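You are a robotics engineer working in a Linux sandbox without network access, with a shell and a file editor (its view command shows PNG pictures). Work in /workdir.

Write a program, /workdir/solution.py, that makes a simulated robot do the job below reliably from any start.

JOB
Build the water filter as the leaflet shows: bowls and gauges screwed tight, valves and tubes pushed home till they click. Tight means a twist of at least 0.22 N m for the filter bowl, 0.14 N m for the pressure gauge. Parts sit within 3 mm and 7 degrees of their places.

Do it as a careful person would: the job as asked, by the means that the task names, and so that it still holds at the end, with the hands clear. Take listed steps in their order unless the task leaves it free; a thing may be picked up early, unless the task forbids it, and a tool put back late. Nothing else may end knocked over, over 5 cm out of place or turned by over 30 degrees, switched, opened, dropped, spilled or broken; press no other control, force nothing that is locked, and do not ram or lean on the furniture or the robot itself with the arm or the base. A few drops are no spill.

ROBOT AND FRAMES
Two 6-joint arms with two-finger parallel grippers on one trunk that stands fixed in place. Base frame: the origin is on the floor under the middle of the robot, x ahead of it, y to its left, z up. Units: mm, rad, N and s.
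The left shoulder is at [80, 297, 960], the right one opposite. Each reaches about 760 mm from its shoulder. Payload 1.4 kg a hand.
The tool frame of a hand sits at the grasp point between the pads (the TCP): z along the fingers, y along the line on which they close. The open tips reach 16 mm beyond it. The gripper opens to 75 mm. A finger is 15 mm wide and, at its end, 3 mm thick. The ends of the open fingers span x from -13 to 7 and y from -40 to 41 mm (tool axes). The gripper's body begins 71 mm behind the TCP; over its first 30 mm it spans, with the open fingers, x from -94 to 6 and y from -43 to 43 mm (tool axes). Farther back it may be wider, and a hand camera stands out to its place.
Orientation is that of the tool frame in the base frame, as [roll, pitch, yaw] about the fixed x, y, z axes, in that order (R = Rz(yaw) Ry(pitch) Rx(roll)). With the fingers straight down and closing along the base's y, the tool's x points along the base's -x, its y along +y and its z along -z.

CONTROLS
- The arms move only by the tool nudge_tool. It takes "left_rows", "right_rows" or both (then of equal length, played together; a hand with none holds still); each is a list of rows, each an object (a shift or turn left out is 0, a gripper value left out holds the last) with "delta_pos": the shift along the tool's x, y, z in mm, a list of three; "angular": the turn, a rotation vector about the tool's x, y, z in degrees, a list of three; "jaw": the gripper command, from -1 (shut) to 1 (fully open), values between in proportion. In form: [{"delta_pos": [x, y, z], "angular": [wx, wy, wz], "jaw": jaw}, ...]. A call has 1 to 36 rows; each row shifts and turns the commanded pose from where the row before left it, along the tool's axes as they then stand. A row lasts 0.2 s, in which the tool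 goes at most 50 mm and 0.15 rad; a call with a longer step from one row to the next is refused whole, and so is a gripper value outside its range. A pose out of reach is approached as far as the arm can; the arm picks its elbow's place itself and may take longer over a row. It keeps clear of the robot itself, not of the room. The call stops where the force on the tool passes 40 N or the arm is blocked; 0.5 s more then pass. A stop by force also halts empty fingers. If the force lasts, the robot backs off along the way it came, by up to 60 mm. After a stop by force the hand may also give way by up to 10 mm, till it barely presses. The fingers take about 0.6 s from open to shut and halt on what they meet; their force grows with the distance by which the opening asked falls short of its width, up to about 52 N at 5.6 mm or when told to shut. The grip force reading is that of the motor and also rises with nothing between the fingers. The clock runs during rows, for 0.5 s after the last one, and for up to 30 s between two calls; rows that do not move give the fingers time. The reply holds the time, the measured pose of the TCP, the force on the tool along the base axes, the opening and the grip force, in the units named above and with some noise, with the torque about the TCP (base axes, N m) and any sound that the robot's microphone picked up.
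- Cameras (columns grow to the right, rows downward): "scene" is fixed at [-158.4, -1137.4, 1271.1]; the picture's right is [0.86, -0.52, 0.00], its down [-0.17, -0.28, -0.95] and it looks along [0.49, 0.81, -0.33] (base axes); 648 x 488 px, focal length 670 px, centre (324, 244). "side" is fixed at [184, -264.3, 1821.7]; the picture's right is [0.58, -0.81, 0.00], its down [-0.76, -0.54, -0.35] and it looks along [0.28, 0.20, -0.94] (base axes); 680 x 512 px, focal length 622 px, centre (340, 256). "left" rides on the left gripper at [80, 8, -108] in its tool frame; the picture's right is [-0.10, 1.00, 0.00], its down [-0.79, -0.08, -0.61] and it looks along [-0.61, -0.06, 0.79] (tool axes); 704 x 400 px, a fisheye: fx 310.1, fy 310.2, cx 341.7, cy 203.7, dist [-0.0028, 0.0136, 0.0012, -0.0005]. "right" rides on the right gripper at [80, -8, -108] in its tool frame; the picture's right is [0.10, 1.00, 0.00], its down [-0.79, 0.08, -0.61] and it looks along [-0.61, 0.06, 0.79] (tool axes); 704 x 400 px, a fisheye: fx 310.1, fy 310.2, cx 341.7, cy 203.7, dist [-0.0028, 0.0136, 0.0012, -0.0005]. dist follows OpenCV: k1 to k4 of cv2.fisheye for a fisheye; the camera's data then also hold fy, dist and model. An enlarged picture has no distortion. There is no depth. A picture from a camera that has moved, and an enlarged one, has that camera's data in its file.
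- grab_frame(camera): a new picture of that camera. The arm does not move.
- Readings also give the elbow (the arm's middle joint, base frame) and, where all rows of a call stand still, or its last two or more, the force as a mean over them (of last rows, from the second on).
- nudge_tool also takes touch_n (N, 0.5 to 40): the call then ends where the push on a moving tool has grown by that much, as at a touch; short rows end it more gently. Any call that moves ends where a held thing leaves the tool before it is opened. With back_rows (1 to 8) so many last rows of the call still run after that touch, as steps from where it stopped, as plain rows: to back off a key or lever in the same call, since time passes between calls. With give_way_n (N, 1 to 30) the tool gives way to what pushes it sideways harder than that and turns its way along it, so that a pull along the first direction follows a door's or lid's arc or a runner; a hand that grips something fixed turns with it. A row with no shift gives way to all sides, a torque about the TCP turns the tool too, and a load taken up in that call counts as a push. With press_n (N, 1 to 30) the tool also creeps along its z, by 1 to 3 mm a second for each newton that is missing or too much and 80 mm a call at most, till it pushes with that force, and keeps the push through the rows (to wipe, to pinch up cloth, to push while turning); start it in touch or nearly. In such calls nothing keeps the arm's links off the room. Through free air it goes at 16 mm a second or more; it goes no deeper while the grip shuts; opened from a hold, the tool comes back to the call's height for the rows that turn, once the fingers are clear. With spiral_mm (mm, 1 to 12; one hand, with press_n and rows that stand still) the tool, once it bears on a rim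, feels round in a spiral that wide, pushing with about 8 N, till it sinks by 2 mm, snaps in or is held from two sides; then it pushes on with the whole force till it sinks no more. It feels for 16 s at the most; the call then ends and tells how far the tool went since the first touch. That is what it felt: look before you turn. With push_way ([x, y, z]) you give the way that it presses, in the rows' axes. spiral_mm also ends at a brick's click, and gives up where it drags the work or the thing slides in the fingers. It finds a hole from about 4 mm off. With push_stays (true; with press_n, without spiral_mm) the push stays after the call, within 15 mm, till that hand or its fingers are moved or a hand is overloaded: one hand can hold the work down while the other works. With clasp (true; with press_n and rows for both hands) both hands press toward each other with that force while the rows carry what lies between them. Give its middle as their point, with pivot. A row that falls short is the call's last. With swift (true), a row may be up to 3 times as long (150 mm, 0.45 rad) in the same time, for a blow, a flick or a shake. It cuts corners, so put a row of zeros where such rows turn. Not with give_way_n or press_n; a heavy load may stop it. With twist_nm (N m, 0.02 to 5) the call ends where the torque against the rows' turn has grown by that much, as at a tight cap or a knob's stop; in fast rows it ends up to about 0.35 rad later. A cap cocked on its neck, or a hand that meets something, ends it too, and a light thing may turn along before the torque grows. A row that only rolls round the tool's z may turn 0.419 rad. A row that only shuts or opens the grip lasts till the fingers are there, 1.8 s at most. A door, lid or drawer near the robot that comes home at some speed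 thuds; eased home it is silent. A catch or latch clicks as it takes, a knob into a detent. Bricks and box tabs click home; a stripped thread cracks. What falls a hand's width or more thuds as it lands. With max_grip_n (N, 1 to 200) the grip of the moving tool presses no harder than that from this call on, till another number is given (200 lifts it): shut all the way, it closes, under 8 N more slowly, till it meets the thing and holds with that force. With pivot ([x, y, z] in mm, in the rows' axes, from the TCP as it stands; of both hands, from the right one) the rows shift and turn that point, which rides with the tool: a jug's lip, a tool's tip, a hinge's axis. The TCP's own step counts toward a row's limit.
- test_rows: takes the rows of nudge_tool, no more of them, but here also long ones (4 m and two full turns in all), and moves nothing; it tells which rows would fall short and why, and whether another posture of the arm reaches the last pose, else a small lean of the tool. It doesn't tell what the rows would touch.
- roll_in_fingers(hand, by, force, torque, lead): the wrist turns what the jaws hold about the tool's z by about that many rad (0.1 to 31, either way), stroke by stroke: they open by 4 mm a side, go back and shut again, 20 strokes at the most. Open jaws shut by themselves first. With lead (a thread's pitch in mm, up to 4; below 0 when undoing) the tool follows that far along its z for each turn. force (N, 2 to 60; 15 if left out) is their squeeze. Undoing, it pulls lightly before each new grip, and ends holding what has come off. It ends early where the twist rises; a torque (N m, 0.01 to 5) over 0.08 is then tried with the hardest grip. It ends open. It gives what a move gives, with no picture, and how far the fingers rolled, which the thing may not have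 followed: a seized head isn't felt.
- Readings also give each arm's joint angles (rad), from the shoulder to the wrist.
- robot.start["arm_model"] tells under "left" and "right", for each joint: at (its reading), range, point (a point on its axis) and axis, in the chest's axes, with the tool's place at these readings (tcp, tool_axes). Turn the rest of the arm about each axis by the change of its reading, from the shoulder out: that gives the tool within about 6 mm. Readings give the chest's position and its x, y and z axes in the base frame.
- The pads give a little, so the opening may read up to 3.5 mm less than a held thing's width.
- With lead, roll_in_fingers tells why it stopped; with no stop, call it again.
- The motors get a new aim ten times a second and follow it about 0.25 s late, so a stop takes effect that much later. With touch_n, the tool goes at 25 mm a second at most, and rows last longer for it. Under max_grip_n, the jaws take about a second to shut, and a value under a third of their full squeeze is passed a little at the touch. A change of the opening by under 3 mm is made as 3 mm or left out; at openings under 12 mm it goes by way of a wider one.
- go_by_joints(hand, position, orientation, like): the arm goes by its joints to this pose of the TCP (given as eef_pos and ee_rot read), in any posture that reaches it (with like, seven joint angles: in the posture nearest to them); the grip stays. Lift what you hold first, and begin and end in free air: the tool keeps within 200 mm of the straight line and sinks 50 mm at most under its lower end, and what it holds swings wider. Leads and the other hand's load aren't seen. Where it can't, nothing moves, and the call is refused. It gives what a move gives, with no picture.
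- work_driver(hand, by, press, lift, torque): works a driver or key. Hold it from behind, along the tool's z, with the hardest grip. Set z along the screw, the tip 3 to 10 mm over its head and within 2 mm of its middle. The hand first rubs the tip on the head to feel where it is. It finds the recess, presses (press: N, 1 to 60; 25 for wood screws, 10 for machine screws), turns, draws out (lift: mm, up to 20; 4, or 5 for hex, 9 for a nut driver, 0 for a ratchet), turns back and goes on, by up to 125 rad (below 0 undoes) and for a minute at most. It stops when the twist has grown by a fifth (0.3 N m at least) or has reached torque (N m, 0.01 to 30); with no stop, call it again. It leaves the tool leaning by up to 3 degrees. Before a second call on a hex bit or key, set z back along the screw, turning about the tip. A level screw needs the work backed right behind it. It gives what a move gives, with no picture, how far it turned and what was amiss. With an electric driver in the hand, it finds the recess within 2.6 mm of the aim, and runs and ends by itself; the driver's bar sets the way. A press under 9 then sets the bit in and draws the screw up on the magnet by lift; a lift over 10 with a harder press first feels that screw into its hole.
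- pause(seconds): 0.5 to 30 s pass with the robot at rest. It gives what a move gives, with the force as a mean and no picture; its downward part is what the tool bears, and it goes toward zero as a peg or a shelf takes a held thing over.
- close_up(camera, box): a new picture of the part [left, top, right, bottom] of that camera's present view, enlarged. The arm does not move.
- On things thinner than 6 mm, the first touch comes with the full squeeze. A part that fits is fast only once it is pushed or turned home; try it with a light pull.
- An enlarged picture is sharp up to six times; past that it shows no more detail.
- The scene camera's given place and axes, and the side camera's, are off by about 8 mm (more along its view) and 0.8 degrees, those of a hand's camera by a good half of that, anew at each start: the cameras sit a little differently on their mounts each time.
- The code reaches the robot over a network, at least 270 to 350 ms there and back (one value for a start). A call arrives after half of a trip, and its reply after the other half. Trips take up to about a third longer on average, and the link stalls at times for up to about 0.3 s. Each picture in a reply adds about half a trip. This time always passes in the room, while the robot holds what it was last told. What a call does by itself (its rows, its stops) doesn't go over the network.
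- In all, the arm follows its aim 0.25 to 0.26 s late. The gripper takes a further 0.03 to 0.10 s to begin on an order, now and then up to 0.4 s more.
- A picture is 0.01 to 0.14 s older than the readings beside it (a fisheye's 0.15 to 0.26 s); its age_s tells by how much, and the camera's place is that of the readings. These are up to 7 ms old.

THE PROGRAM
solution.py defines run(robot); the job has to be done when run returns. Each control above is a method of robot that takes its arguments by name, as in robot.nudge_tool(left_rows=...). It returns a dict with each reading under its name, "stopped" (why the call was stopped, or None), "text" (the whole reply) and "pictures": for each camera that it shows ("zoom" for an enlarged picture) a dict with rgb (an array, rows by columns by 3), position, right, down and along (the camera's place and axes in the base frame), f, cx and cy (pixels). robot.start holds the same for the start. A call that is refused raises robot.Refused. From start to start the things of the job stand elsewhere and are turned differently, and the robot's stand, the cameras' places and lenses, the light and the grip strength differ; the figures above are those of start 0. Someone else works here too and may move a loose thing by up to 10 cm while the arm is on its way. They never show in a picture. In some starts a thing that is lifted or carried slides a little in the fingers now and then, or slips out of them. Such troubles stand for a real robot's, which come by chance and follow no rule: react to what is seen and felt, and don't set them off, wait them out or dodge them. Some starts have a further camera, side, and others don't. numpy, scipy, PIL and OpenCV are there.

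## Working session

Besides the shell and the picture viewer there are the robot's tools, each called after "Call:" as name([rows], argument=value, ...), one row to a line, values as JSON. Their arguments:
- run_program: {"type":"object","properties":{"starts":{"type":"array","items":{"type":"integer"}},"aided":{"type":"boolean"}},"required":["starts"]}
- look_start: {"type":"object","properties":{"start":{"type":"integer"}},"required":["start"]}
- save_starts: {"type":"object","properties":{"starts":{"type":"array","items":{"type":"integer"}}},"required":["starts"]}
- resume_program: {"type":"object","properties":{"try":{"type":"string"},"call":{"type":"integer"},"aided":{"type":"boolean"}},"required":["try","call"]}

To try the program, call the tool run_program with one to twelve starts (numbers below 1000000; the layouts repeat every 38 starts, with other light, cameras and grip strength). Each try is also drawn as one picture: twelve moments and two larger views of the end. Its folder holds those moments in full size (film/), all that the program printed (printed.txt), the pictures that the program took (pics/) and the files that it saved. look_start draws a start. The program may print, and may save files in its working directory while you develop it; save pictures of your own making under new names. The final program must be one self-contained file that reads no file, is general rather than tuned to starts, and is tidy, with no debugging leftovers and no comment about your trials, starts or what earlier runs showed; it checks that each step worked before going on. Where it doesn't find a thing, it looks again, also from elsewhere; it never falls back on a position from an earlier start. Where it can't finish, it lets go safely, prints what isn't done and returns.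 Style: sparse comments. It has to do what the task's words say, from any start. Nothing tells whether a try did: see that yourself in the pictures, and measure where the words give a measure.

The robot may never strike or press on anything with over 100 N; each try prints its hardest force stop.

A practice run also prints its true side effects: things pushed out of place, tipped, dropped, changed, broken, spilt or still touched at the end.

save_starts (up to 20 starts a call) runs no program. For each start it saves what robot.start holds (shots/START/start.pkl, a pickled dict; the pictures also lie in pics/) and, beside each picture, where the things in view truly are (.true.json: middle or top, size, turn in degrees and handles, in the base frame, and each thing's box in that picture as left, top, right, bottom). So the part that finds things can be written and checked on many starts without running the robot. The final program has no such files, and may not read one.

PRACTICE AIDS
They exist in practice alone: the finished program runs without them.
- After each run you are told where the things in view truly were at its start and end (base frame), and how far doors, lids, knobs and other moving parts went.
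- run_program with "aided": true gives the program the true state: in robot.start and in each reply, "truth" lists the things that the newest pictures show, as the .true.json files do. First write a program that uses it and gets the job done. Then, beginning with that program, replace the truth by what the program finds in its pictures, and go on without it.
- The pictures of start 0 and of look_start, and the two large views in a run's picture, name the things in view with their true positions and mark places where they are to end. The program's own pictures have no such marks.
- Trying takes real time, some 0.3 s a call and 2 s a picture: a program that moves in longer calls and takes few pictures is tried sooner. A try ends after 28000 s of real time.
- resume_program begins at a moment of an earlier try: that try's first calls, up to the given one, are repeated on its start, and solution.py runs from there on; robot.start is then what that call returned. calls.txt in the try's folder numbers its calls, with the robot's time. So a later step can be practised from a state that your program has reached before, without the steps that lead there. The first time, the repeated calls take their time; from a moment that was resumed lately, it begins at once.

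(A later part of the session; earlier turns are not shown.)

```bash
cd /workdir; cat dev/p4_arm.py dev/p5_bench.py
```

```text
# ---------------------------------------------------------------- one arm

BASE, OFFSET, SAG, LASH, PLAY, MOUNT = (slice(6 * k, 6 * k + 6) for k in range(6))
PLAY_SD = np.array([0.09, 0.07, 0.07, 0.12, 0.12, 0.12]) * DEG
FRICTION = np.array([0, 0.12, 0.12, 0.55, 0.42, 0.52]) * DEG
STIFFNESS = np.array([330, 250, 250, 10, 10, 10]) * 1000.0
OPEN = 75.0


def read_pose(reply, name):
    T = shift(*reply[name + '_eef_pos'])
    T[:3, :3] = Rotation.from_euler('xyz', reply[name + '_ee_rot']).as_matrix()
    return T


def picture_pose(picture):
    T = shift(*picture['position'])
    T[:3, :3] = Rotation.from_matrix(np.array([picture[k] for k in ('right', 'down', 'along')]).T).as_matrix()
    return T


class Arm:
    """Moves one arm and keeps learning, from its camera, where it truly is.

    The state x holds the error of the base, joint offsets, sag, backlash, passing play and the camera's mount.
    """

    def __init__(self, robot, name):
        self.robot, self.name, self.side = robot, name, 1 if name == 'left' else -1
        self.nominal, self.mount = shift(60, 300 * self.side, 960), camera_mount(self.side)
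        self.lens, self.balance = robot.start['pictures'][name], 1.0
        self.load, self.clicks, self.snags = None, 0, []
        self.x = np.zeros(36)
        self.x[SAG], self.x[LASH] = np.array([0, 0, 0, 0.35, 0.7, 0]) * DEG, np.array([-0.1, -0.04, 0, 0, -0.04, -0.04]) * DEG
        self.P = np.diag(np.r_[50, 110, 10, np.r_[0.4, 0.4, 4, 1.5, 1.5, 1.5, 3, 3, 3, 0.02, 0.08, 0.08, 0.4, 0.6, 0.6, [0.07] * 6] * DEG,
                               PLAY_SD, 5, 5, 5, [0.6 * DEG] * 3] ** 2)
        self.q, self.lean = solve(self.nominal, read_pose(robot.start, name)), np.zeros(6)
        self.command = self.q
        self.note(robot.start)

    def note(self, reply):
        self.reply, self.gap = reply, reply[self.name + '_finger_gap']
        self.clicks += any(sound in str(reply.get('heard')) for sound in ('snap', 'click'))
        self.feel(read_pose(reply, self.name))
        self.squeeze, self.borne = reply[self.name + '_grasp_force'], reply[self.name + '_contact_force'][2]
        if self.load and (self.gap < 5 or 'left the tool' in str(reply.get('stopped')) and self.squeeze < 3):
            part = self.load[0]
            part.home, self.load, self.command = self.T @ self.load[1], None, self.q
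            raise Trouble(f'the {part.kind.name} slipped out of the fingers')

    def feel(self, T):
        q = solve(self.nominal, T)
        keep = np.ones(36)
        keep[PLAY] = np.exp(-np.minimum(abs(q - self.q), 0.15) / 0.4 - norm(q - self.q) / 0.8)
        self.x, self.P = self.x * keep, self.P * np.outer(keep, keep)
        self.P[PLAY, PLAY] += np.diag((1 - keep[PLAY] ** 2) * PLAY_SD ** 2)
        self.lean = np.clip(self.lean + (q - self.q) / (0.15 * DEG), -1, 1)
        self.q, self.torques = q, weight_torques(chain(self.nominal, q))

    # ---- where it is

    def base(self, x):
        return motion(x[..., BASE]) @ shift(-540, 0, -740) @ self.nominal

    def bias(self, x):
        return x[..., OFFSET] + x[..., PLAY] + x[..., SAG] * self.torques + x[..., LASH] * self.lean

    def frames(self, q):
        return chain(self.base(self.x), q + self.bias(self.x))

    def joints(self, T):
        return solve(self.base(self.x), T) - self.bias(self.x)

    @property
    def T(self):
        return self.frames(self.q)[-1]

    @property
    def stand(self):
        return Body([], self.base(self.x) @ inv(self.nominal), STAND)

    def eye(self, x):
        return self.mount @ motion(x[..., MOUNT])

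    def camera(self, x):
        return chain(self.base(x), self.q + self.bias(x))[-1] @ self.eye(x)

    def seeming(self, camera, believed, pivot, x):
        """How the scene seems moved about the pivot if the state is x, and the derivative of that."""
        d = between(shift(*pivot), believed @ inv(camera(x + 1e-5 * np.eye(37, 36, -1))) @ shift(*pivot))
        return d[0], (d[1:] - d[0]).T / 1e-5

    def doubt(self, view, pivot):
        H = self.seeming(self.camera, view.T, pivot, self.x)[1]
        return H @ self.P @ H.T

    def learn(self, view, pivot, fit, noise, camera=None):
        """Takes in a fit. Returns the share of its pose change that is put down to the noise."""
        camera, x = camera or self.camera, self.x
        for _ in range(3):
            d, H = self.seeming(camera, view.T, pivot, x)
            K = inv(np.eye(6) + fit.info @ (H @ self.P @ H.T + noise))
            gain = K @ (fit.pull - fit.info @ (d + H @ (self.x - x)))
            x = self.x + self.P @ H.T @ gain
        P = self.P - self.P @ H.T @ K @ fit.info @ H @ self.P
        self.x, self.P, view.T = x, (P + P.T) / 2, camera(x)
        return noise @ gain

    def look(self, points):
        """An enlarged picture that holds these points."""
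        p = apply(inv(self.camera(self.x)), points)
        xy = np.clip(p[:, :2] / np.maximum(p[:, 2:], 1), (-1.3, -1.7), (1.3, 0.6))
        middle = np.clip((xy.min(0) + xy.max(0)) / 2, -0.65, 0.65)
        half = np.clip(abs(xy - middle).max(), 0.2, 1.1)
        ends = middle + np.array([[-half, 0], [half, 0]])
        uv = ends * (self.lens['f'] * np.arctan(norm(ends)) / norm(ends))[:, None] + [self.lens['cx'], self.lens['cy']]
        height, width = self.lens['rgb'].shape[:2]
        row = int(np.clip(uv[:, 1].mean(), 16, height - 16))
        box = [int(max(uv[0, 0], 0)), row - 15, int(min(uv[1, 0], width)), row + 15]
        for _ in range(3):
            # a picture is older than its readings, so the arm must have been at rest
            before, picture = self.T, self.robot.close_up(camera=self.name, box=box)['pictures']['zoom']
            self.feel(picture_pose(picture) @ inv(self.mount))
            if norm(between(before, self.T) * [1, 1, 1, 150, 150, 150]) < 0.9:
                break
        return View(picture, self.camera(self.x), self.balance)

    def own(self):
        """What of the arm shows in its pictures."""
        return [hand_body(self.gap).at(self.T)] + ([self.load[0].at(self.T @ self.load[1])] if self.load else [])

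    def balls(self, q, gap=None, carried=None):
        """Centres and radii of balls that cover the forearm, the hand and what it carries."""
        F = self.frames(q)
        local = hand_balls(self.gap if gap is None else gap, self.side).copy()
        local[:, 3] += 0.025 * np.maximum(norm(local[:, :3]) - 25, 0)
        if carried:
            points = part_balls(carried[0].kind)
            local = np.vstack([local, np.c_[apply(carried[1], points[:, :3]), points[:, 3]]])
        arm = [apply(F[3], [(0, 0, 0), (0, 0, 40)]), apply(F[2], [(0, 0, z) for z in (60, 130, 190)])]
        return np.concatenate([apply(F[-1], local[:, :3]), *arm], -2), np.r_[local[:, 3], [50] * 5]

    # ---- moving

    def play(self, path, gap=None, free=True, **options):
        """Sends joint aims as rows. Returns why the call was stopped, if it was."""
        path = np.maximum(path, LOW - 0.08)
        lead_in = np.linspace(self.command, path[0], int(norm(path[0] - self.command) / 0.15) + 1, endpoint=False)
        poses = chain(self.nominal, [*lead_in, *path])[-1]
        steps = between(np.eye(4), inv(poses[:-1]) @ poses[1:])
        jaw = {} if gap is None else {'jaw': float(np.clip(2 * gap / OPEN - 1, -1, 1))}
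        rows = [{'delta_pos': d[:3].tolist(), 'angular': (d[3:] / DEG).tolist(), **jaw} for d in steps]
        before = self.q
        for k in range(0, len(rows), 36):
            self.note(self.robot.nudge_tool(**{self.name + '_rows': rows[k:k + 36]}, **options))
            if self.reply['stopped']:
                self.command = self.q
                return self.reply['stopped']
        self.command = path[-1]
        if free:
            # the aim is only known by the lag that friction allows, and each move lands a little at random
            held = np.clip(self.command - self.q, -FRICTION, FRICTION)
            off = self.q + np.where(abs(self.q - before) > 0.3 * DEG, FRICTION * self.lean, held) - self.command
            self.command = self.command + off * max(0.5, 1 - 0.4 * DEG / (norm(off) + 1e-9))

    def paced(self, waypoints, speed):
        """Joint aims along the waypoints, at most speed mm a row, that lead by the friction's lag."""
        path = np.vstack([np.linspace(a, b, 9)[1:] for a, b in zip([self.q, *waypoints], waypoints)])
        path = np.vstack([self.q, path])
        poses = chain(self.nominal, path)[-1]
        d = between(poses[:-1], poses[1:])
        turned = np.maximum(norm(d[:, 3:]), abs(np.diff(path, axis=0)).max(1))
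        s = np.r_[0, np.cumsum(np.maximum(norm(d[:, :3]) / speed, turned / min(0.11, speed / 150)) + 1e-9)]
        ease = min(s[-1], 2.0)
        u = np.arange(int(s[-1] + ease) + 2) / int(s[-1] + ease + 1) * (s[-1] + ease)
        rate = np.minimum(np.minimum(u[1:] + u[:-1], 2 * (s[-1] + ease) - u[1:] - u[:-1]) / (2 * ease), 1)
        at = np.r_[0, np.cumsum(rate)] / rate.sum() * s[-1]
        aims = np.array([np.interp(at, s, joint) for joint in path.T]).T
        behind = aims[np.maximum(np.arange(1, len(aims)) - 3, 0)]
        return aims[1:] + FRICTION * np.tanh((aims[1:] - behind) / (0.1 * DEG))

    def follow(self, waypoints, speed=36.0, **options):
        aims = self.paced(waypoints, speed)
        return self.play([*aims, aims[-1]], **options)

    def line(self, goal, speed=10.0, **options):
        T = self.T
        d = between(T, goal)
        count = int(norm(d[:3]) / 15 + norm(d[3:]) / 0.1) + 1
        return self.follow([self.joints(moved(T, d * (k + 1) / count)) for k in range(count)], speed, **options)

    def grip(self, force, gap=0.0):
        self.play([self.command], gap, max_grip_n=force)
        self.play([self.command] * 2)

    def relax(self, gap=None):
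        self.play([self.q] * 2, gap)

    def rates(self, q, point):
        """How a point (tool frame) moves and the tool turns with each joint."""
        T = self.frames(q + 1e-4 * np.eye(7, 6, -1))[-1] @ shift(*point)
        return between(T[0], T[1:]) / 1e-4

    def lead(self, q, point, force, twist=0.0):
        """How far the aims must lead the soft joints to bear down on the point and twist clockwise (N m) about it."""
        return -self.rates(q, point)[:, [2, 5]] @ [force, 1000 * twist] / STIFFNESS

    def twist(self, point):
        """The torque that holds the tool back from turning clockwise about the vertical through the point."""
        lever = -self.T[:3, :3] @ point / 1000
        return (self.reply[self.name + '_torque'] + np.cross(lever, self.reply[self.name + '_contact_force']))[2]

    def creep(self, point, step, rows=1):
        """Shifts a point of the tool a little with the three big joints, which make small steps best."""
        J = self.rates(self.q, point)[:3, :3]
        change = np.r_[np.linalg.solve(J @ J.T + 200 * np.eye(3), J @ step), 0, 0, 0]
        return self.play([self.command + change * min(k / rows, 1) for k in range(1, rows + 2)], free=False)

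    def hover(self, point, goal, tolerance):
        for _ in range(10):
            d = goal - apply(self.T, point)
            if norm(d * [1, 1, 0.6]) < tolerance:
                break
            stopped = self.creep(point, d * max(0.5, 1 - 1.5 / norm(d)))
            self.ease(stopped or norm((self.frames(self.command)[-1] - self.T)[:3, 3]) > 11)

    def ease(self, held_back):
        """Gives up a move that should have been free and has met something."""
        if held_back or self.borne > 14:
            self.relax()
            raise Trouble('the hand is held back')

    def settle(self, goal, tolerance, point=(0, 0, 0)):
        """Corrects until that point of the tool is within the tolerance."""
        last = np.inf
        for _ in range(4):
            d = between(self.T @ shift(*point), goal @ shift(*point))
            if norm(d[:3]) < 4 + tolerance and norm(d[3:]) < (0.6 + 0.4 * tolerance) * DEG:
                break
            self.ease(norm(d[:3]) > max(10, 0.7 * last) or self.line(goal))
            last = norm(d[:3])
        self.hover(point, apply(goal, point), tolerance)


# ---------------------------------------------------------------- finding things and ways

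STANDOFF, SPARE = 48.0, 13.0


def blobs(mask, least):
    _, _, stats, centres = cv2.connectedComponentsWithStats(mask.astype(np.uint8))
    return centres[1:][stats[1:, 4] >= least]


def corners(centre, radius):
    return centre + radius * np.vstack([np.eye(3), -np.eye(3)])


def manifold_guesses(view):
    """Poses of the manifold that three evenly spaced blue spots suggest."""
    spots, guesses = view.on_level(blobs(closeness(view.tint, PAINT['blue']) > 0.45, 6), 56.0)[:40], []
    for a, b in itertools.permutations(spots, 2):
        miss = norm(spots - (a + b) / 2).min()
        if 115 < norm(a - b) < 215 and miss < 8 and a[1] - b[1] > abs(a[0] - b[0]):
            yaw = np.arctan2(b[0] - a[0], a[1] - b[1])
            guesses.append((miss + abs(norm(a - b) - 160) / 6, shift(*(a + b)[:2] / 2) @ rz(yaw) @ shift(-NECKS[1][0])))
    return [T for _, T in sorted(guesses, key=lambda g: g[0])[:8]]


def guesses(view, kind, rests, others, count):
    """The rest poses at which the picture's colours best suit this kind of part."""
    new = view.unexplained(others)
    maps = {p: cv2.GaussianBlur(closeness(view.tint, PAINT[p]) * new, (0, 0), 2) for p in {probe[-1] for probe in kind.probes}}
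    anything = cv2.dilate(np.max(list(maps.values()), 0), np.ones((9, 9)))
    x, y = grid(np.arange(BENCH_X[0] + 10, BENCH_X[1] - 10, 5.0), np.arange(BENCH_Y[0] + 15, BENCH_Y[1] - 10, 5.0))
    poses, scores = [], []
    for rest in rests:
        middle = apply(rest, [0, 0, kind.height / 2])
        p = np.c_[x, y, 0 * x] + middle
        uv = view.pixel(p)
        keep = view.shows(uv, 10) & (norm(p - view.T[:3, 3]) < 650)
        if kind is not GASKET:
            keep &= anything[tuple(np.clip(uv, 0, view.size - 1).astype(int).T[::-1])] > 0.4
        keep[keep] = clearance(p[keep, None], 0, others, -10) > 3
        for yaw in np.arange(0, 360, 360 if rest[2, 2] > 0.5 else 10) * DEG * keep.any():
            T = rz(yaw) @ rest
            side = unit(np.cross(view.T[:3, 3] - p[keep], T[:3, 2]))
            toward, score = np.cross(T[:3, 2], side), 0
            for *at, ahead, aside, weight, paint in kind.probes:
                uv = view.pixel(p[keep] - middle + apply(T, at) + ahead * toward + aside * side)
                score += weight * view.shows(uv) * maps[paint][tuple(np.clip(uv, 0, view.size - 1).astype(int).T[::-1])]
            best = np.argsort(-score)[:300]
            poses += list(shift(x[keep][best], y[keep][best]) @ T)
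            scores += list(score[best] / sum(max(probe[-2], 0) for probe in kind.probes))
    chosen = []
    for k in np.argsort(scores)[::-1][:3000]:
        if scores[k] < 0.22 or len(chosen) == count:
            break
        here = apply(poses[k], kind.middle)
        if all(norm(apply(T, kind.middle) - here) > 0.6 * kind.radius for T in chosen):
< truncated lines 301-313 >
... = apply(T, [0, 0, kind.height / 2])
    heading = np.arctan2(T[1, 2], T[0, 2])
    if kind is GASKET:
        return [shift(*(eye + (middle - eye) * (eye[2] - r[2, 3] - 3) / (eye[2] - middle[2]))[:2]) @ r for r in kind.rests]
    if abs(T[2, 2]) > 0.7:
        return [T] if kind.round else [T @ rz(a) for a in HEADINGS[::2]]
    return [shift(*middle[:2]) @ rz(heading + a) @ rest for rest in kind.rests if rest[2, 2] < 0.5
            for a in (0, np.pi)[:1 + (kind is BOWL)]]


def weigh(view, body, others, prior, clear=0.5):
    """Fits a body to the picture. Returns how well it is borne out (0 to 1), and the fit."""
    fit = view.fit([body], others, body.centre, prior)
    shown, colour = view.cover(body.at(motion(fit.step, body.centre) @ body.T), others)
    return np.sqrt(fit.share * colour) * min(shown / clear, fit.count / 20, 1) - 0.005 * fit.strain, fit


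class Bench:
    """What is known of the bench, and how the arms get about over it."""

    def __init__(self, robot):
        self.robot, self.rng = robot, np.random.default_rng(0)
        self.arms = [Arm(robot, 'left'), Arm(robot, 'right')]
        self.parts = [Part(k) for k in [GASKET] * 3 + [BOWL] * 3 + VALVES + TUBES + CARTRIDGES[::-1] + [GAUGE] * 2]
        self.leaflet = LEAFLET.at(shift(85))
        self.furniture = [MANIFOLD, self.leaflet]
        self.surveyed = False

    def bodies(self, *leave):
        return self.furniture + [p for p in self.parts if p.T is not None and p not in leave]

    def placed(self, kind):
        return [p for p in self.parts if p.kind is kind and p.T is not None]

    def obstacles(self, arm, *leave):
        other = self.arms[arm is self.arms[0]].frames(self.arms[arm is self.arms[0]].q)
        limbs = [Body([], other[-1], [box((-125, 105), (-65, 65), (-215, 16), 'any')]),
                 Body([], other[2], [Rod(60, 0, FORE + 40, 'any')])]
        return self.bodies(*leave) + limbs + [arm.stand, WALL]

    # ---- ways

    def room(self, arm, q, gap=None):
        unseen = max([p.kind.height for p in self.lost()], default=0.0) if self.surveyed else 130.0
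        return clearance(*arm.balls(q, gap, arm.load), self.obstacles(arm), unseen)

    def route(self, arm, goal, gap):
        """Joint waypoints to the goal that keep clear of everything."""
        ends = np.array([arm.q, goal])
        tips, tight = arm.frames(ends)[-1][:, :3, 3], self.room(arm, ends, gap) - 1.5

        def clear(a, b):
            q = np.linspace(a, b, int(abs(b - a).max() / 0.04) + 2)
            need = (tight + 0.2 * norm(arm.frames(q)[-1][:, None, :3, 3] - tips)).min(1)
            return all((self.room(arm, q[k::3], gap) >= np.minimum(need[k::3], 22)).all() for k in range(min(3, len(q))))

        if clear(*ends):
            return [goal]
        for noise in (0.08, 0.25, 0.5):
            raised = np.c_[ends[:, 0], [[-0.25, 1.35, 1.3, 0, 0]] * 2]
            vias = ends + self.rng.uniform(0.1, 1, (24, 2, 1)) * (raised - ends) * self.rng.uniform(0.3, 1, (24, 2, 6))
            vias = np.clip(vias + self.rng.normal(0, noise, vias.shape), LOW + 0.1, HIGH - 0.1)
            near = [list(itertools.islice((v for v in sorted(vias[:, k], key=lambda v: norm(v - ends[k])) if clear(ends[k], v)), 8))
                    for k in (0, 1)]
            ways = [[a, goal] for a in near[0]] + [[arm.q, b] for b in near[1]] + [[a, b] for a in near[0] for b in near[1]]
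            for a, b in sorted(ways, key=lambda w: norm(np.diff([arm.q, *w, goal], axis=0)).sum()):
                if clear(a, b):
                    return [a, b, goal]
        raise Trouble('no free way')

    def travel(self, arm, goal, gap=None):
        """Moves to joint angles; the fingers take the given opening on the way."""
        way = self.route(arm, goal, None if gap is None else max(gap, arm.gap))
        if arm.follow(way, 28.0 if arm.load else 36.0, gap=gap):
            raise Trouble('the arm met something on its way')

    def back_off(self, arm):
        """Takes an empty hand out of a tight place, each time by the roomiest straight way."""
        arm.relax(min(arm.gap + SPARE * (arm.squeeze > 3), OPEN))
        for _ in range(3):
            if self.room(arm, arm.q[None])[0] > 18:
                return
            back = -arm.T[:3, 2]
            ways = unit(np.vstack([back, Z, back + Z + self.rng.normal(0, 0.8, (40, 3))]))
            q = arm.joints(shift(*np.multiply.outer(ways.T, [6, 14, 26, 40])) @ arm.T)
            worth = self.room(arm, q).mean(1) + 3 * ways @ back + self.rng.normal(0, 0.5, len(ways)) - 99 * (slack(q).min(1) < 0.03)
            arm.follow(list(q[np.argmax(worth)]), 10.0)

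    def rest_pose(self, arm):
        return np.array([0.75 * arm.side, -0.3, 1.6, 1.35, 0, 0])

    def use(self, arm):
        """Takes the other arm out of the way."""
        other = self.arms[arm is self.arms[0]]
        if abs(other.q - self.rest_pose(other)).max() > 0.1:
            self.travel(other, self.rest_pose(other))

    def face(self, arm, target, distance, whim=0.3):
        """Moves to a pose from which the camera has a free view of the target; whim makes it vary."""
        self.use(arm)
        n, rand = 500, self.rng.uniform
        out = target - arm.base(arm.x)[:3, 3]
        T = aim(np.arctan2(out[1], out[0]) + rand(-1, 1, n), rand(-0.2, 1.0, n), rand(-1.2, 1.2, n))
        sight = (T @ arm.mount @ rx(rand(0.2, 0.5, n)))[:, :3, 2]
        eyes = target - sight * distance * rand(0.9, 1.3, (n, 1))
        T[:, :3, 3] = eyes - T[:, :3, :3] @ arm.mount[:3, 3]
        q = arm.joints(T)
        cost = 2 * sight[:, 2] + 0.15 * norm(q - arm.q) + norm(eyes - target) / distance + rand(0, whim, n)
        cost[(slack(q) < 0.15) | (sight[:, 2] > -0.4)] = np.inf
        for k in np.argsort(cost)[:min(60, np.isfinite(cost).sum())]:
            if self.room(arm, q[k:k + 1], OPEN)[0] > 24 and cast(eyes[k], sight[k:k + 1], self.bodies())[0] > norm(eyes[k] - target) - 70:
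                return self.travel(arm, q[k])
        raise Trouble('no place to look from')

    # ---- seeing

    def fix(self, arm, view, pivot):
        """Corrects the arm's pose by what the picture shows of the manifold."""
        marks = [MANIFOLD] + [p for p in self.parts if p.fitted and p.kind in [BOWL, *VALVES]]
        others = [b for b in self.bodies() if b not in marks] + arm.own()
        fit = view.fit(marks, others, pivot, 2 * arm.doubt(view, pivot) + spread(1, 0.2))
        if fit.share < 0.45 or fit.count < 25:
            return False
        arm.learn(view, pivot, fit, spread(0.25, 0.08))
        return True

    def around(self, arm, part, T):
        """What may hide the part or lie behind it; a tube stands in something."""
        foot = [STUMP.at(shift(*T[:2, 3]))] if part.kind in TUBES and T[2, 2] > 0.7 and T[2, 3] > 2 else []
        return self.bodies(part) + arm.own() + foot

    def see(self, arm, view, part, poses, least=0.5, clear=0.4):
        """Takes the best of these poses for the part, if the picture bears it out."""
        fits = []
        for T in poses:
            pivot, noise = apply(T, part.middle), looseness(part.kind, T, part.doubt)
            prior = 2 * arm.doubt(view, pivot) + noise + spread(1.0, 0.5)
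            worth, fit = weigh(view, part.at(T), self.around(arm, part, T), prior, clear)
            if worth > least and all(norm(p.centre - pivot - fit.step[:3]) > 10 for p in self.placed(part.kind) if p is not part):
                fits.append((worth * fit.count ** 0.3, fit, T, pivot, noise))
        if fits:
            _, fit, T, pivot, noise = max(fits, key=lambda f: f[0])
            part.T = motion(arm.learn(view, pivot, fit, noise + spread(0.5, 0.5)), pivot) @ T
            part.T = self.right_way(view, part, part.T, self.around(arm, part, T))
        return bool(fits)

    def vacant(self, p):
        inside = BENCH_X[0] + 5 < p[0] < BENCH_X[1] and abs(p[1]) < BENCH_Y[1] - 10
        return inside and all(body.gap(p) > -2 for body in self.bodies())

    def right_way(self, view, part, T, others):
        """Tells a valve's ends apart by its lever, which reaches farther toward the upper one."""
        if part.sure:
            return T
        ways = [T, T @ shift(z=part.kind.height) @ rx(np.pi)]
        scores = [view.agreement(part.at(way), others)[1] + 4 * (way[2, 1] < -0.3 or way[2, 2] > 0.7) for way in ways]
        part.sure = abs(scores[0] - scores[1]) > 12
        return ways[np.argmax(scores)]

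    def first_sight(self, arm):
        """Finds the manifold with this arm's camera, and the camera's colour balance."""
        view = arm.look(corners(np.zeros(3), 400))
        pixels = view.rgb[::4, ::4].reshape(-1, 3)
        bright = pixels[np.argsort(-pixels.min(1))[:len(pixels) // 25]]
        view.recolour(170 / np.median(bright, 0))
        fits = [(view.fit([MANIFOLD.at(T)], [LEAFLET.at(T @ shift(85))] + arm.own(), T[:3, 3], spread(18, 4)), T)
                for T in manifold_guesses(view)]
        fit, T = max(fits, key=lambda f: f[0].count * f[0].share, default=(Fit(), None))
        if fit.share < 0.5 or fit.count < 40:
            return False
        step, info = between(np.eye(4), motion(fit.step, T[:3, 3]) @ T), inv(spread(4, 1))
        arm.learn(view, np.zeros(3), Fit(step, info=info, pull=info @ step), spread(1, 0.2))
        uv = view.pixel([(-40, y, DECK) for y in range(-120, 121, 8)])
        arm.balance = view.balance * 182 / np.quantile(sample(view.rgb, uv[None])[0], 0.6, 0)
        return True

    def see_fingers(self, arm, view):
        tool = copy.copy(view)
        tool.T, tool.ground = arm.eye(arm.x), 'any'
        H = arm.seeming(arm.eye, tool.T, np.zeros(3), arm.x)[1]
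        fit = tool.fit([hand_body(arm.gap).at(np.eye(4))], [], np.zeros(3), 2 * H @ arm.P @ H.T + spread(0.7, 0.2))
        if fit.share > 0.5:
            arm.learn(tool, np.zeros(3), fit, spread(0.8, 1.0), arm.eye)
            view.T = arm.camera(arm.x)
        return fit.share > 0.5

    def calibrate(self, arm):
        self.use(arm)
        for heading, shoulder in [(-0.55, -0.3), (-0.3, -0.45), (-0.85, -0.4), (-0.5, 0.0), (0.0, -0.5)]:
            self.travel(arm, np.array([heading * arm.side, shoulder, 1.35 - shoulder, 1.4, 0, 0]), OPEN)
            if self.first_sight(arm):
                break
        else:
            raise Trouble('the manifold is not to be seen')
        fixes = fingers = 0
        for _ in range(14):
            with contextlib.suppress(Trouble):
                self.face(arm, np.array([0, self.rng.uniform(-60, 60), 30]), 300, 3.0)
            view = arm.look(np.vstack([corners(np.zeros(3), 130), corners(arm.T[:3, 3], 45)]))
            fingers += self.see_fingers(arm, view)
            fixes += self.fix(arm, view, np.zeros(3))
            if fixes >= 6 and fingers >= 2:
                break
        if fixes < 4:
            raise Trouble('the manifold is not seen well enough')
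        self.see_leaflet(arm, arm.look(np.array([(60, -260, 0), (60, 260, 0), (170, 0, 130)])))

    def search(self, arm, view, least, thorough):
        """Looks for the lost parts in a wide picture, and makes sure of each in an enlarged one."""
        eye = view.T[:3, 3]
        for kind in dict.fromkeys(p.kind for p in self.lost()):
            missing, found = [p for p in self.lost() if p.kind is kind], []
            usual = [r for r in kind.rests if any(abs(r[2, 2] - p.home[2, 2]) < 0.5 for p in missing)]
            for guess in guesses(view, kind, kind.rests if thorough else usual, self.bodies() + arm.own(), len(missing) + 2):
                for T in alike(kind, guess, eye) if kind is BOWL else [guess]:
                    pivot = apply(T, kind.middle)
                    prior = arm.doubt(view, pivot) + looseness(kind, T, 7)
                    worth, fit = weigh(view, kind.at(T), self.around(arm, missing[0], T), prior, least + 0.2)
                    odd = 0.12 * all(abs(T[2, 2] - r[2, 2]) > 0.5 for r in usual)
                    found.append((worth - odd, least + odd, motion(fit.step * [1, 1, 0, 0, 0, 1], pivot) @ T))
            for worth, needed, T in sorted(found, key=lambda f: -f[0]):
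                if missing and worth > least - 0.1 and self.vacant(apply(T, kind.middle)):
                    missing[0].doubt, missing[0].sure = 5.0, kind.round
                    closer = arm.look(corners(apply(T, kind.middle), 1.2 * kind.radius + 15))
                    if self.see(arm, closer, missing[0], alike(kind, T, eye), needed, least + 0.2):
                        missing.pop(0)

    def review(self, arm, view):
        """Forgets loose parts that should show plainly in the picture and do not."""
        for part in self.parts:
            if part.T is not None and not part.fitted and norm(part.centre - view.T[:3, 3]) < 420:
                others = self.around(arm, part, part.T)
                if view.cover(part, others)[0] > 0.8:
                    prior = 2 * arm.doubt(view, part.centre) + looseness(part.kind, part.T, 5)
                    if weigh(view, part, others, prior)[0] < 0.3:
                        part.home, part.T = part.T, None

    def lost(self):
        return [p for p in self.parts if p.T is None and not any(arm.load and arm.load[0] is p for arm in self.arms)]

    def survey(self):
        """Looks over the bench until every part is found."""
        places = np.array([(x, y * s, 20) for s in (1, -1) for x, y in ((-120, 110), (-130, 380), (110, 390))], float)
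        if self.surveyed and self.lost():
            near = self.lost()[0].home[:3, 3]
            places = np.vstack([[*near[:2], 20], places[np.argsort(norm(places - near))]])
        for turn, place in itertools.product(range(4), places):
            if not self.lost():
                break
            arm = self.arms[int(place[1] < 0)]
            with contextlib.suppress(Trouble):
                self.face(arm, place, 360 - 30 * turn, 0.3 + turn)
                view = arm.look(corners(place, 220))
                self.review(arm, view)
                self.search(arm, view, max(0.62 - 0.05 * turn, 0.5), turn > 0)

    def find_furniture(self):
        """Places the rack under the gaskets and the holder round the tubes."""
        for body, kinds, across in ((RACK, [GASKET], 90), (HOLDER, TUBES, 0)):
            spots = [p.T[:3, 3] for p in self.parts if p.kind in kinds and p.T is not None and p.T[2, 3] > 2]
            if len(spots) > 1:
                a, b = max(itertools.combinations(spots, 2), key=lambda ends: norm(ends[0] - ends[1]))
                self.furniture.append(body.at(shift(*(a + b)[:2] / 2) @ rz(np.arctan2(b[1] - a[1], b[0] - a[0]) + across * DEG)))

    def see_leaflet(self, arm, view):
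        pivot = self.leaflet.T[:3, 3]
        fit = view.fit([self.leaflet], [MANIFOLD] + arm.own(), pivot, spread([6, 20, 0.3], [0.1, 0.1, 2]))
        if fit.share > 0.5 and fit.count > 25:
            self.leaflet.T = motion(fit.step * [1, 1, 0, 0, 0, 1], pivot) @ self.leaflet.T
```

```bash
cd /workdir; cat dev/p6_plan.py dev/p7_hand.py
```

```text
# ---------------------------------------------------------------- choosing grasps

Move = collections.namedtuple('Move', 'cost arm grip heading goal last')


class Seat:
    """Where a part is to end, and heights above that: where it enters its fitting, up to where it then
    slides freely, where it is brought in, and where it is let go."""

    def __init__(self, kind, at, z, entry, free, lift, drop=0.0):
        self.kind, self.T, self.begun, self.part, self.strokes = kind, shift(*at, z), None, None, []
        self.entry, self.free, self.lift, self.drop = entry, free, lift, drop

    @property
    def turns(self):
        return self.strokes[-1][0] if self.strokes else 0.0


def steps():
    """The leaflet's steps, in order."""
    return [[Seat(GASKET, p, DECK, 19.4, 14, 45, drop=9) for p in NECKS],
            [Seat(k, p, NECK_TOP, 15.1, 0, 30) for k, p in zip(CARTRIDGES, NECKS)],
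            [Seat(BOWL, p, DECK + 6, 13.4, 8.7, 112, drop=8) for p in NECKS],
            [Seat(GAUGE, p, DECK, 10.8, 5, 26) for p in STUDS],
            [Seat(k, p, DECK + 4, 15.7, 1, 35) for k, p in zip(VALVES, STUBS)],
            [Seat(k, p, DECK + 34, 18, 2, 48) for k, p in zip(TUBES, STUBS)]]


def penalty(margin, least, poor, good):
    """What a small margin costs: little down to a poor one, then steeply more."""
    want = np.maximum((good - margin) / (good - poor), 0)
    return np.where(margin > least, 3 * want ** 2 + 25 * np.maximum(want - 1, 0), np.inf)


@functools.cache
def possible(kind):
    """Which grasps leave the hand clear of the part itself."""
    free = np.zeros(kind.grasps.shape[:2], bool)
    for k, width in enumerate(kind.widths):
        poses = [(kind.grasps[k], width + 1, 0.2), (kind.grasps[k] @ shift(z=-15), width + SPARE, 1)]
        free[k] = np.all([clearance(apply(T, hand_balls(gap, 0)[:, :3]), hand_balls(gap, 0)[:, 3], [kind.at(np.eye(4))], -1e3) > least
                          for T, gap, least in poses], 0)
    return free


class Planner:
    """Finds the way of a part to its seat, by up to two rests on the bench."""

    def __init__(self, bench, part):
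        self.bench, self.part, self.kind = bench, part, part.kind
        steep = np.minimum(abs(self.kind.tilts), abs(np.pi - self.kind.tilts))
        self.each = (1 + 0.3 * steep ** 2 + 8 * (self.kind.levels > self.kind.height))[:, None]

    def over_bench(self, T):
        free, up = possible(self.kind).copy(), (T @ self.kind.grasps)[..., 2, :]
        for width in np.unique(self.kind.widths):
            balls, some = hand_balls(width + SPARE, 0), self.kind.widths == width
            free[some] &= (up[some] @ np.c_[balls[:, :3], np.ones(len(balls))].T - balls[:, 3]).min(-1) > 0.5
        return free

    def reach(self, T, allowed, lift=30.0):
        """Cost of each hand, grip and heading for the part at T, by the joints alone."""
        cost, tools = np.full((2, *allowed.shape), np.inf), T @ self.kind.grasps[allowed]
        for side, arm in enumerate(self.bench.arms):
            margin = slack(arm.joints(tools))
            some = margin > 0.03
            for way in (shift(z=lift) @ tools[some], tools[some] @ shift(z=-STANDOFF)):
                margin[some] = np.minimum(margin[some], slack(arm.joints(way)) + 0.02)
            snagged = sum((norm(tools[:, :3, 3] - S[:3, 3]) < 70) & (np.sum(tools[:, :3, :3] * S[:3, :3], (1, 2)) > 2.85) for S in arm.snags)
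            cost[side][allowed] = penalty(margin, 0.03, 0.1, 0.45) + 3 * snagged
        return cost

    def crowding(self, T, cost, ways, weight=1.0):
        """Adds the cost of what stands near the hand at T and after these moves (up, back)."""
        for side, arm in enumerate(self.bench.arms):
            bodies = self.bench.bodies(self.part) + [WALL, arm.stand]
            for width in np.unique(self.kind.widths):
                some = np.isfinite(cost[side]) & (self.kind.widths == width)[:, None]
                if some.any():
                    tools = T @ self.kind.grasps[some]
                    room = [clearance(*arm.balls(arm.joints(shift(z=up) @ tools @ shift(z=-back)), width + (SPARE if up == 0 else 0)),
                                      bodies, -4, 12) for up, back in ways]
                    cost[side][some] += weight * penalty(np.min(room, 0), -1.5, 1.5, 10)
        return cost

    def handling(self, T, lift=30.0):
        ways = [(0, 0), (0, STANDOFF / 2), (0, STANDOFF), (lift / 2, 0), (lift, 0)]
        return self.crowding(T, self.reach(T, self.over_bench(T), lift), ways)

    def finishing(self, seat):
        cost = self.handling(shift(z=seat.drop) @ seat.T, seat.lift - seat.drop) + 1.5 * self.each
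        tilts = self.kind.tilts[:, None]
        # a push should be straight, and a ring seen edge-on is hard to place
        return cost + (self.kind in VALVES + TUBES) * 3 * tilts ** 2 + (self.kind is GASKET) * 40 * np.maximum(tilts - 0.45, 0)

    def wrench(self, T):
        """The arm, the first grasp and the clockwise angle of the strokes that best screw the part at T."""
        allowed, ways = self.over_bench(T) & (self.kind.widths == self.kind.widths.min())[:, None], [(0, 0), (0, STANDOFF / 2), (0, STANDOFF)]
        cost = [self.crowding(S, self.reach(S, allowed, 0.0), ways, 6.0) for S in T @ rz(np.array([0, 5, 10]) * DEG)]
        cost, spans = np.stack(cost, -1).reshape(2, -1, 72), np.arange(4, 22)
        worst = np.maximum.accumulate([np.roll(cost, k, -1) for k in range(22)])[spans]
        total = worst + 90 / spans[:, None, None, None] + 2 * self.each
        span, side, grip, heading = best = np.unravel_index(np.argmin(total), total.shape)
        if np.isinf(total[best]):
            raise Trouble('no way to turn it')
        return self.bench.arms[side], rz(5 * heading * DEG) @ self.kind.grasps[grip, 0], 5 * spans[span] * DEG

    def rests(self, lying, step):
        """Free places to put the part down: poses, their rough costs, and the cost of using them."""
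        kind, radius = self.kind, self.kind.widths.max() / 2
        x, y = grid(np.arange(BENCH_X[0] + radius + 22, 200, step), np.arange(-480, 481, step + 10))
        ways = [rz(a) @ rest for rest in kind.rests if rest[2, 2] < 0.5 for a in HEADINGS[::2]] if lying else [shift()]
        for way in ways:
            allowed = self.over_bench(way) if lying or kind.round else np.repeat(self.over_bench(way).any(1)[:, None], 24, 1)
            axis = np.c_[x, y, 0 * x + 3][:, None] + apply(way, np.outer(np.linspace(0, kind.height, 5), Z)) * [1, 1, 0]
            room = clearance(axis, radius, self.bench.bodies(self.part), -1e3, 60)
            edge = np.minimum(axis[..., 0] - BENCH_X[0], BENCH_Y[1] - abs(axis[..., 1])).min(1)
            for k in np.flatnonzero((room > 16) & (edge > radius + 20)):
                T = shift(x[k], y[k]) @ way
                cost, price = self.reach(T, allowed), 1 + lying + 20 / room[k] + 40 / edge[k] + 8 * (kind in TUBES)
                for j in range(0, 24, 24 if lying or kind.round else 2):
                    yield T @ rz(HEADINGS[j]), np.where(self.over_bench(way) if j == 0 else possible(kind), np.roll(cost, -j, -1), np.inf), price

    def spare(self, arm):
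        """Where the held part can be put down as it is held: where it came from, or else at a free place."""
        homes = [] if self.kind in TUBES else [self.part.home]
        others = (T @ rz(a) for lying in (False, True) for T, *_ in sorted(self.rests(lying, 60), key=lambda r: r[2])
                  for a in HEADINGS[:24 if self.kind.round else 1])
        for T in itertools.chain(homes, others):
            q = arm.joints(shift(z=[0, 30]) @ T @ inv(arm.load[1]))
            if slack(q).min() > 0.03 and clearance(*arm.balls(q), self.bench.obstacles(arm), -4).min() > 0:
                return T
        raise Trouble('no place to put it down')

    def plan(self, seat):
        """The next move, with the cost of all that remain."""
        def least(cost):
            return cost.min(-1, keepdims=True) if self.kind.round else cost

        spins = np.array([0, 7.5 * DEG][:1 + self.kind.round])
        start, end = np.concatenate([self.handling(self.part.T @ rz(a)) for a in spins], -1), self.finishing(seat)
        poses, costs, prices, exact = [seat.T], [end], [0.0], {0}
        for rests, extra in (([], 4.5), (self.rests(False, 40), 11), (self.rests(True, 90), 18), (self.rests(True, 47), np.inf)):
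            for T, cost, price in rests:
                if np.isfinite(cost).any():
                    poses.append(T), costs.append(cost.astype(np.float32)), prices.append(price)
            table = np.array([least(c) for c in costs], np.float32)
            for _ in range(80):
                # onward[n][k]: the least cost from resting at place k, with n more moves at most
                onward = [np.r_[0, [np.inf] * (len(poses) - 1)]]
                leave = [table[0]]
                for _ in range(2):
                    onward.append(np.r_[0, (table[1:] + self.each + leave[-1]).min((1, 2, 3), initial=np.inf) + prices[1:]])
                    leave.append((table + onward[-1][:, None, None, None]).min(0))
                here, way = least(start), []
                for n in (2, 1, 0):
                    total = here + self.each + leave[n]
                    grip = np.unravel_index(np.argmin(total), total.shape)
                    way.append((total[grip], grip, int(np.argmin(table[(slice(None), *grip)] + onward[n]))))
                    here = table[way[-1][2]]
                    if way[-1][2] == 0:
                        break
                rough = {k for *_, k in way} - exact
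                if not rough or np.isinf(way[0][0]):
                    break
                for k in rough:
                    costs[k] = self.handling(poses[k])
                    table[k] = least(costs[k])
                exact |= rough
            total, (side, grip, heading), k = way[0]
            if not rough and total < least(end).min() + extra:
                take, put = (c[side, grip].argmin() if self.kind.round else heading for c in (start, costs[k]))
                take = np.add.outer(spins, HEADINGS).flat[take]
                return Move(total, self.bench.arms[side], grip, take, poses[k] @ rz(HEADINGS[put] - take), k == 0)
        raise Trouble('no way to take it there')


# ---------------------------------------------------------------- handling

def spun(prior, kind, T):
    """A round part's turn about its own axis does not show; a valve's may be a little off."""
    axis = np.outer(np.r_[0, 0, 0, T[:3, 2]], np.r_[0, 0, 0, T[:3, 2]])
    return (np.eye(6) - axis) @ prior @ (np.eye(6) - axis) + (not kind.round) * (3 * DEG) ** 2 * axis


class Hands(Bench):
    """Takes parts, carries them and puts them down."""

    def refresh(self, arm, part):
        """Looks at a part and its neighbours from above. Returns whether all are where they were."""
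        near = [p for p in self.parts if p.T is not None and not p.fitted and norm(p.centre - part.centre) < 170]
        before = [p.centre for p in near]
        self.face(arm, part.centre, 250)
        view = arm.look(corners(part.centre, 150))
        self.review(arm, view)
        for p in sorted(near, key=lambda p: p is part):
            if p.T is not None:
                p.doubt = 3.0
                self.see(arm, view, p, [p.T], 0.6, 0.7)
        return all(p.T is not None and norm(p.centre - c) < 6 for p, c in zip(near, before))

    def take(self, arm, part, grip, heading):
        kind, grasp, back = part.kind, rz(heading) @ part.kind.grasps[grip, 0], shift(z=-STANDOFF)
        self.use(arm)
        self.travel(arm, arm.joints(part.T @ grasp @ back), min(kind.widths[grip] + SPARE, OPEN))
        part.home = part.T
        for part.doubt in (4.0, 1.5, 1.0):
            arm.settle(part.T @ grasp @ back, 3.0)
            view = arm.look(corners(part.centre, 1.1 * part.radius + 12))
            if not self.see(arm, view, part, [part.T] if part.sure else alike(kind, part.T, view.T[:3, 3]), 0.36):
                part.T = None
            if part.T is None or norm(between(part.home, part.T)[3:]) > 20 * DEG:
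                raise Trouble(f'the {kind.name} is not as it was')
            if part.doubt < 4 and norm(between(arm.T, part.T @ grasp @ back)[:3]) < 5:
                break
        self.reach_in(arm, part.T @ grasp)
        arm.grip(kind.force, kind.shut)
        arm.load, part.home, part.T = (part, inv(arm.T) @ part.T), part.T, None
        part.gripped = arm.load[1]
        if not (kind.shut or 0.95 * kind.widths[grip]) - 4 < arm.gap < kind.widths[grip] + 4:
            arm.load = None
            raise Trouble(f'the fingers missed the {kind.name}')
        self.lift(arm, self.held(arm)[2, 3] + 1)
        if kind is not GASKET:
            self.measure_grip(arm)

    def lift(self, arm, least=0.0):
        """Raises the held part straight up, clear of the manifold's fittings. One that will not come is let go."""
        part, (x, y, z) = arm.load[0], self.held(arm)[:3, 3]
        clear = (100 + 50 * (part.kind is BOWL)) * (MANIFOLD.gap([x, y, 10]) < 0)
        if z < max(clear, least):
            part.fast = bool(arm.line(shift(z=30) @ arm.T, free=False) or self.held(arm)[2, 3] < z + 13)
            if part.fast:
                self.let_go(arm)
                raise Trouble(f'the {part.kind.name} does not come up')
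        if self.held(arm)[2, 3] < clear:
            arm.line(shift(z=clear - self.held(arm)[2, 3]) @ arm.T)

    def reach_in(self, arm, goal):
        arm.settle(goal @ shift(z=-14), 2.0)
        arm.settle(goal, 1.2)

    def held(self, arm):
        return arm.T @ arm.load[1]

    def look_held(self, arm, extra=()):
        return arm.look(np.vstack([apply(self.held(arm), part_balls(arm.load[0].kind)[:, :3]), corners(arm.T[:3, 3], 50), *extra]))

    def see_held(self, arm, view, prior=None):
        """Corrects how the part lies in the fingers. Every fit starts from how it was gripped, lest errors add up."""
        part, pivot = arm.load[0], arm.T[:3, 3]
        view.T, view.contrast = arm.camera(arm.x), 0.01
        if prior is None:
            prior = spread([2, 0.5, 2], [1, 6, 1], arm.T) if part.kind is GASKET else spread([0.8, 0.5, 0.8], [1, 1, 1], arm.T)
        T = arm.T @ part.gripped
        fit = view.fit([part.at(T)], self.bodies() + arm.own()[:1], pivot, spun(prior, part.kind, T))
        if fit.share < 0.42 or fit.count < 20:
            return 0.0
        if part.kind is not GAUGE or norm(fit.step[:3]) > 2:
            arm.load = part, inv(arm.T) @ motion(fit.step, pivot) @ T
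        return fit.share

    def measure_grip(self, arm):
        """Finds out, where the held part shows all round, whether it has slid."""
        part, view = arm.load[0], self.look_held(arm)
        close = self.see_held(arm, view, None if part.kind is GASKET else spread([1.5, 1, 1.5], [1.2, 2.5, 1.2], arm.T))
        load = arm.load
        if close > 0.9 or self.see_held(arm, view, spread([5, 1, 5], [2, 9, 2], arm.T)) < close + 0.1:
            arm.load = load
        part.gripped = arm.load[1]

    def let_go(self, arm):
        """Opens the fingers a little and backs them off."""
        arm.relax()
        part = arm.load[0]
        part.T, arm.load = self.held(arm), None
        arm.relax(min(max(arm.gap, part.kind.widths.min()) + SPARE, OPEN))
        arm.line(arm.T @ shift(z=-STANDOFF))

    def bring(self, arm, T):
        self.travel(arm, arm.joints(T @ inv(arm.load[1])))

    def lower(self, arm, goal, height, rows=3):
        """Takes the held part's lower end straight to a height above its goal."""
        return arm.creep(arm.load[1][:3, 3], goal[:3, 3] + height * Z - self.held(arm)[:3, 3], rows)

    def put_down(self, arm, T):
        part = arm.load[0]
        self.bring(arm, shift(z=30) @ T)
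        self.measure_grip(arm)
        arm.settle(shift(z=8) @ T @ inv(arm.load[1]), 1.5)
        self.lower(arm, T, -3)
        self.let_go(arm)
        part.T = part.home = shift(*(part.centre - apply(T, part.middle))[:2]) @ T

    def look_over(self, arm, at):
        """Looks at the held part and the manifold round a place, and corrects what is known of both."""
        view = self.look_held(arm, [[(0, np.clip(at[1] + y, -180, 180), DECK) for y in (-120, 120)], corners(at, 60)])
        self.fix(arm, view, at)
        return self.see_held(arm, view)

    def align(self, arm, goal):
        """Brings the held part to a pose over the manifold."""
        for turn in range(6):
            arm.settle(goal @ inv(arm.load[1]), 1.5 if turn else 2.5, arm.load[1][:3, 3])
            before = self.held(arm)
            seen = self.look_over(arm, goal[:3, 3] - 20 * Z)
            if not seen:
                self.measure_grip(arm)
            miss = between(self.held(arm), goal)
            if seen and norm(between(before, self.held(arm))[:3]) < 2 and norm(miss[:2]) < 3 and norm(miss[3:]) < 2 * DEG:
                return
        if not seen or norm(miss[:2]) > 5:
            raise Trouble('the part could not be lined up')
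```

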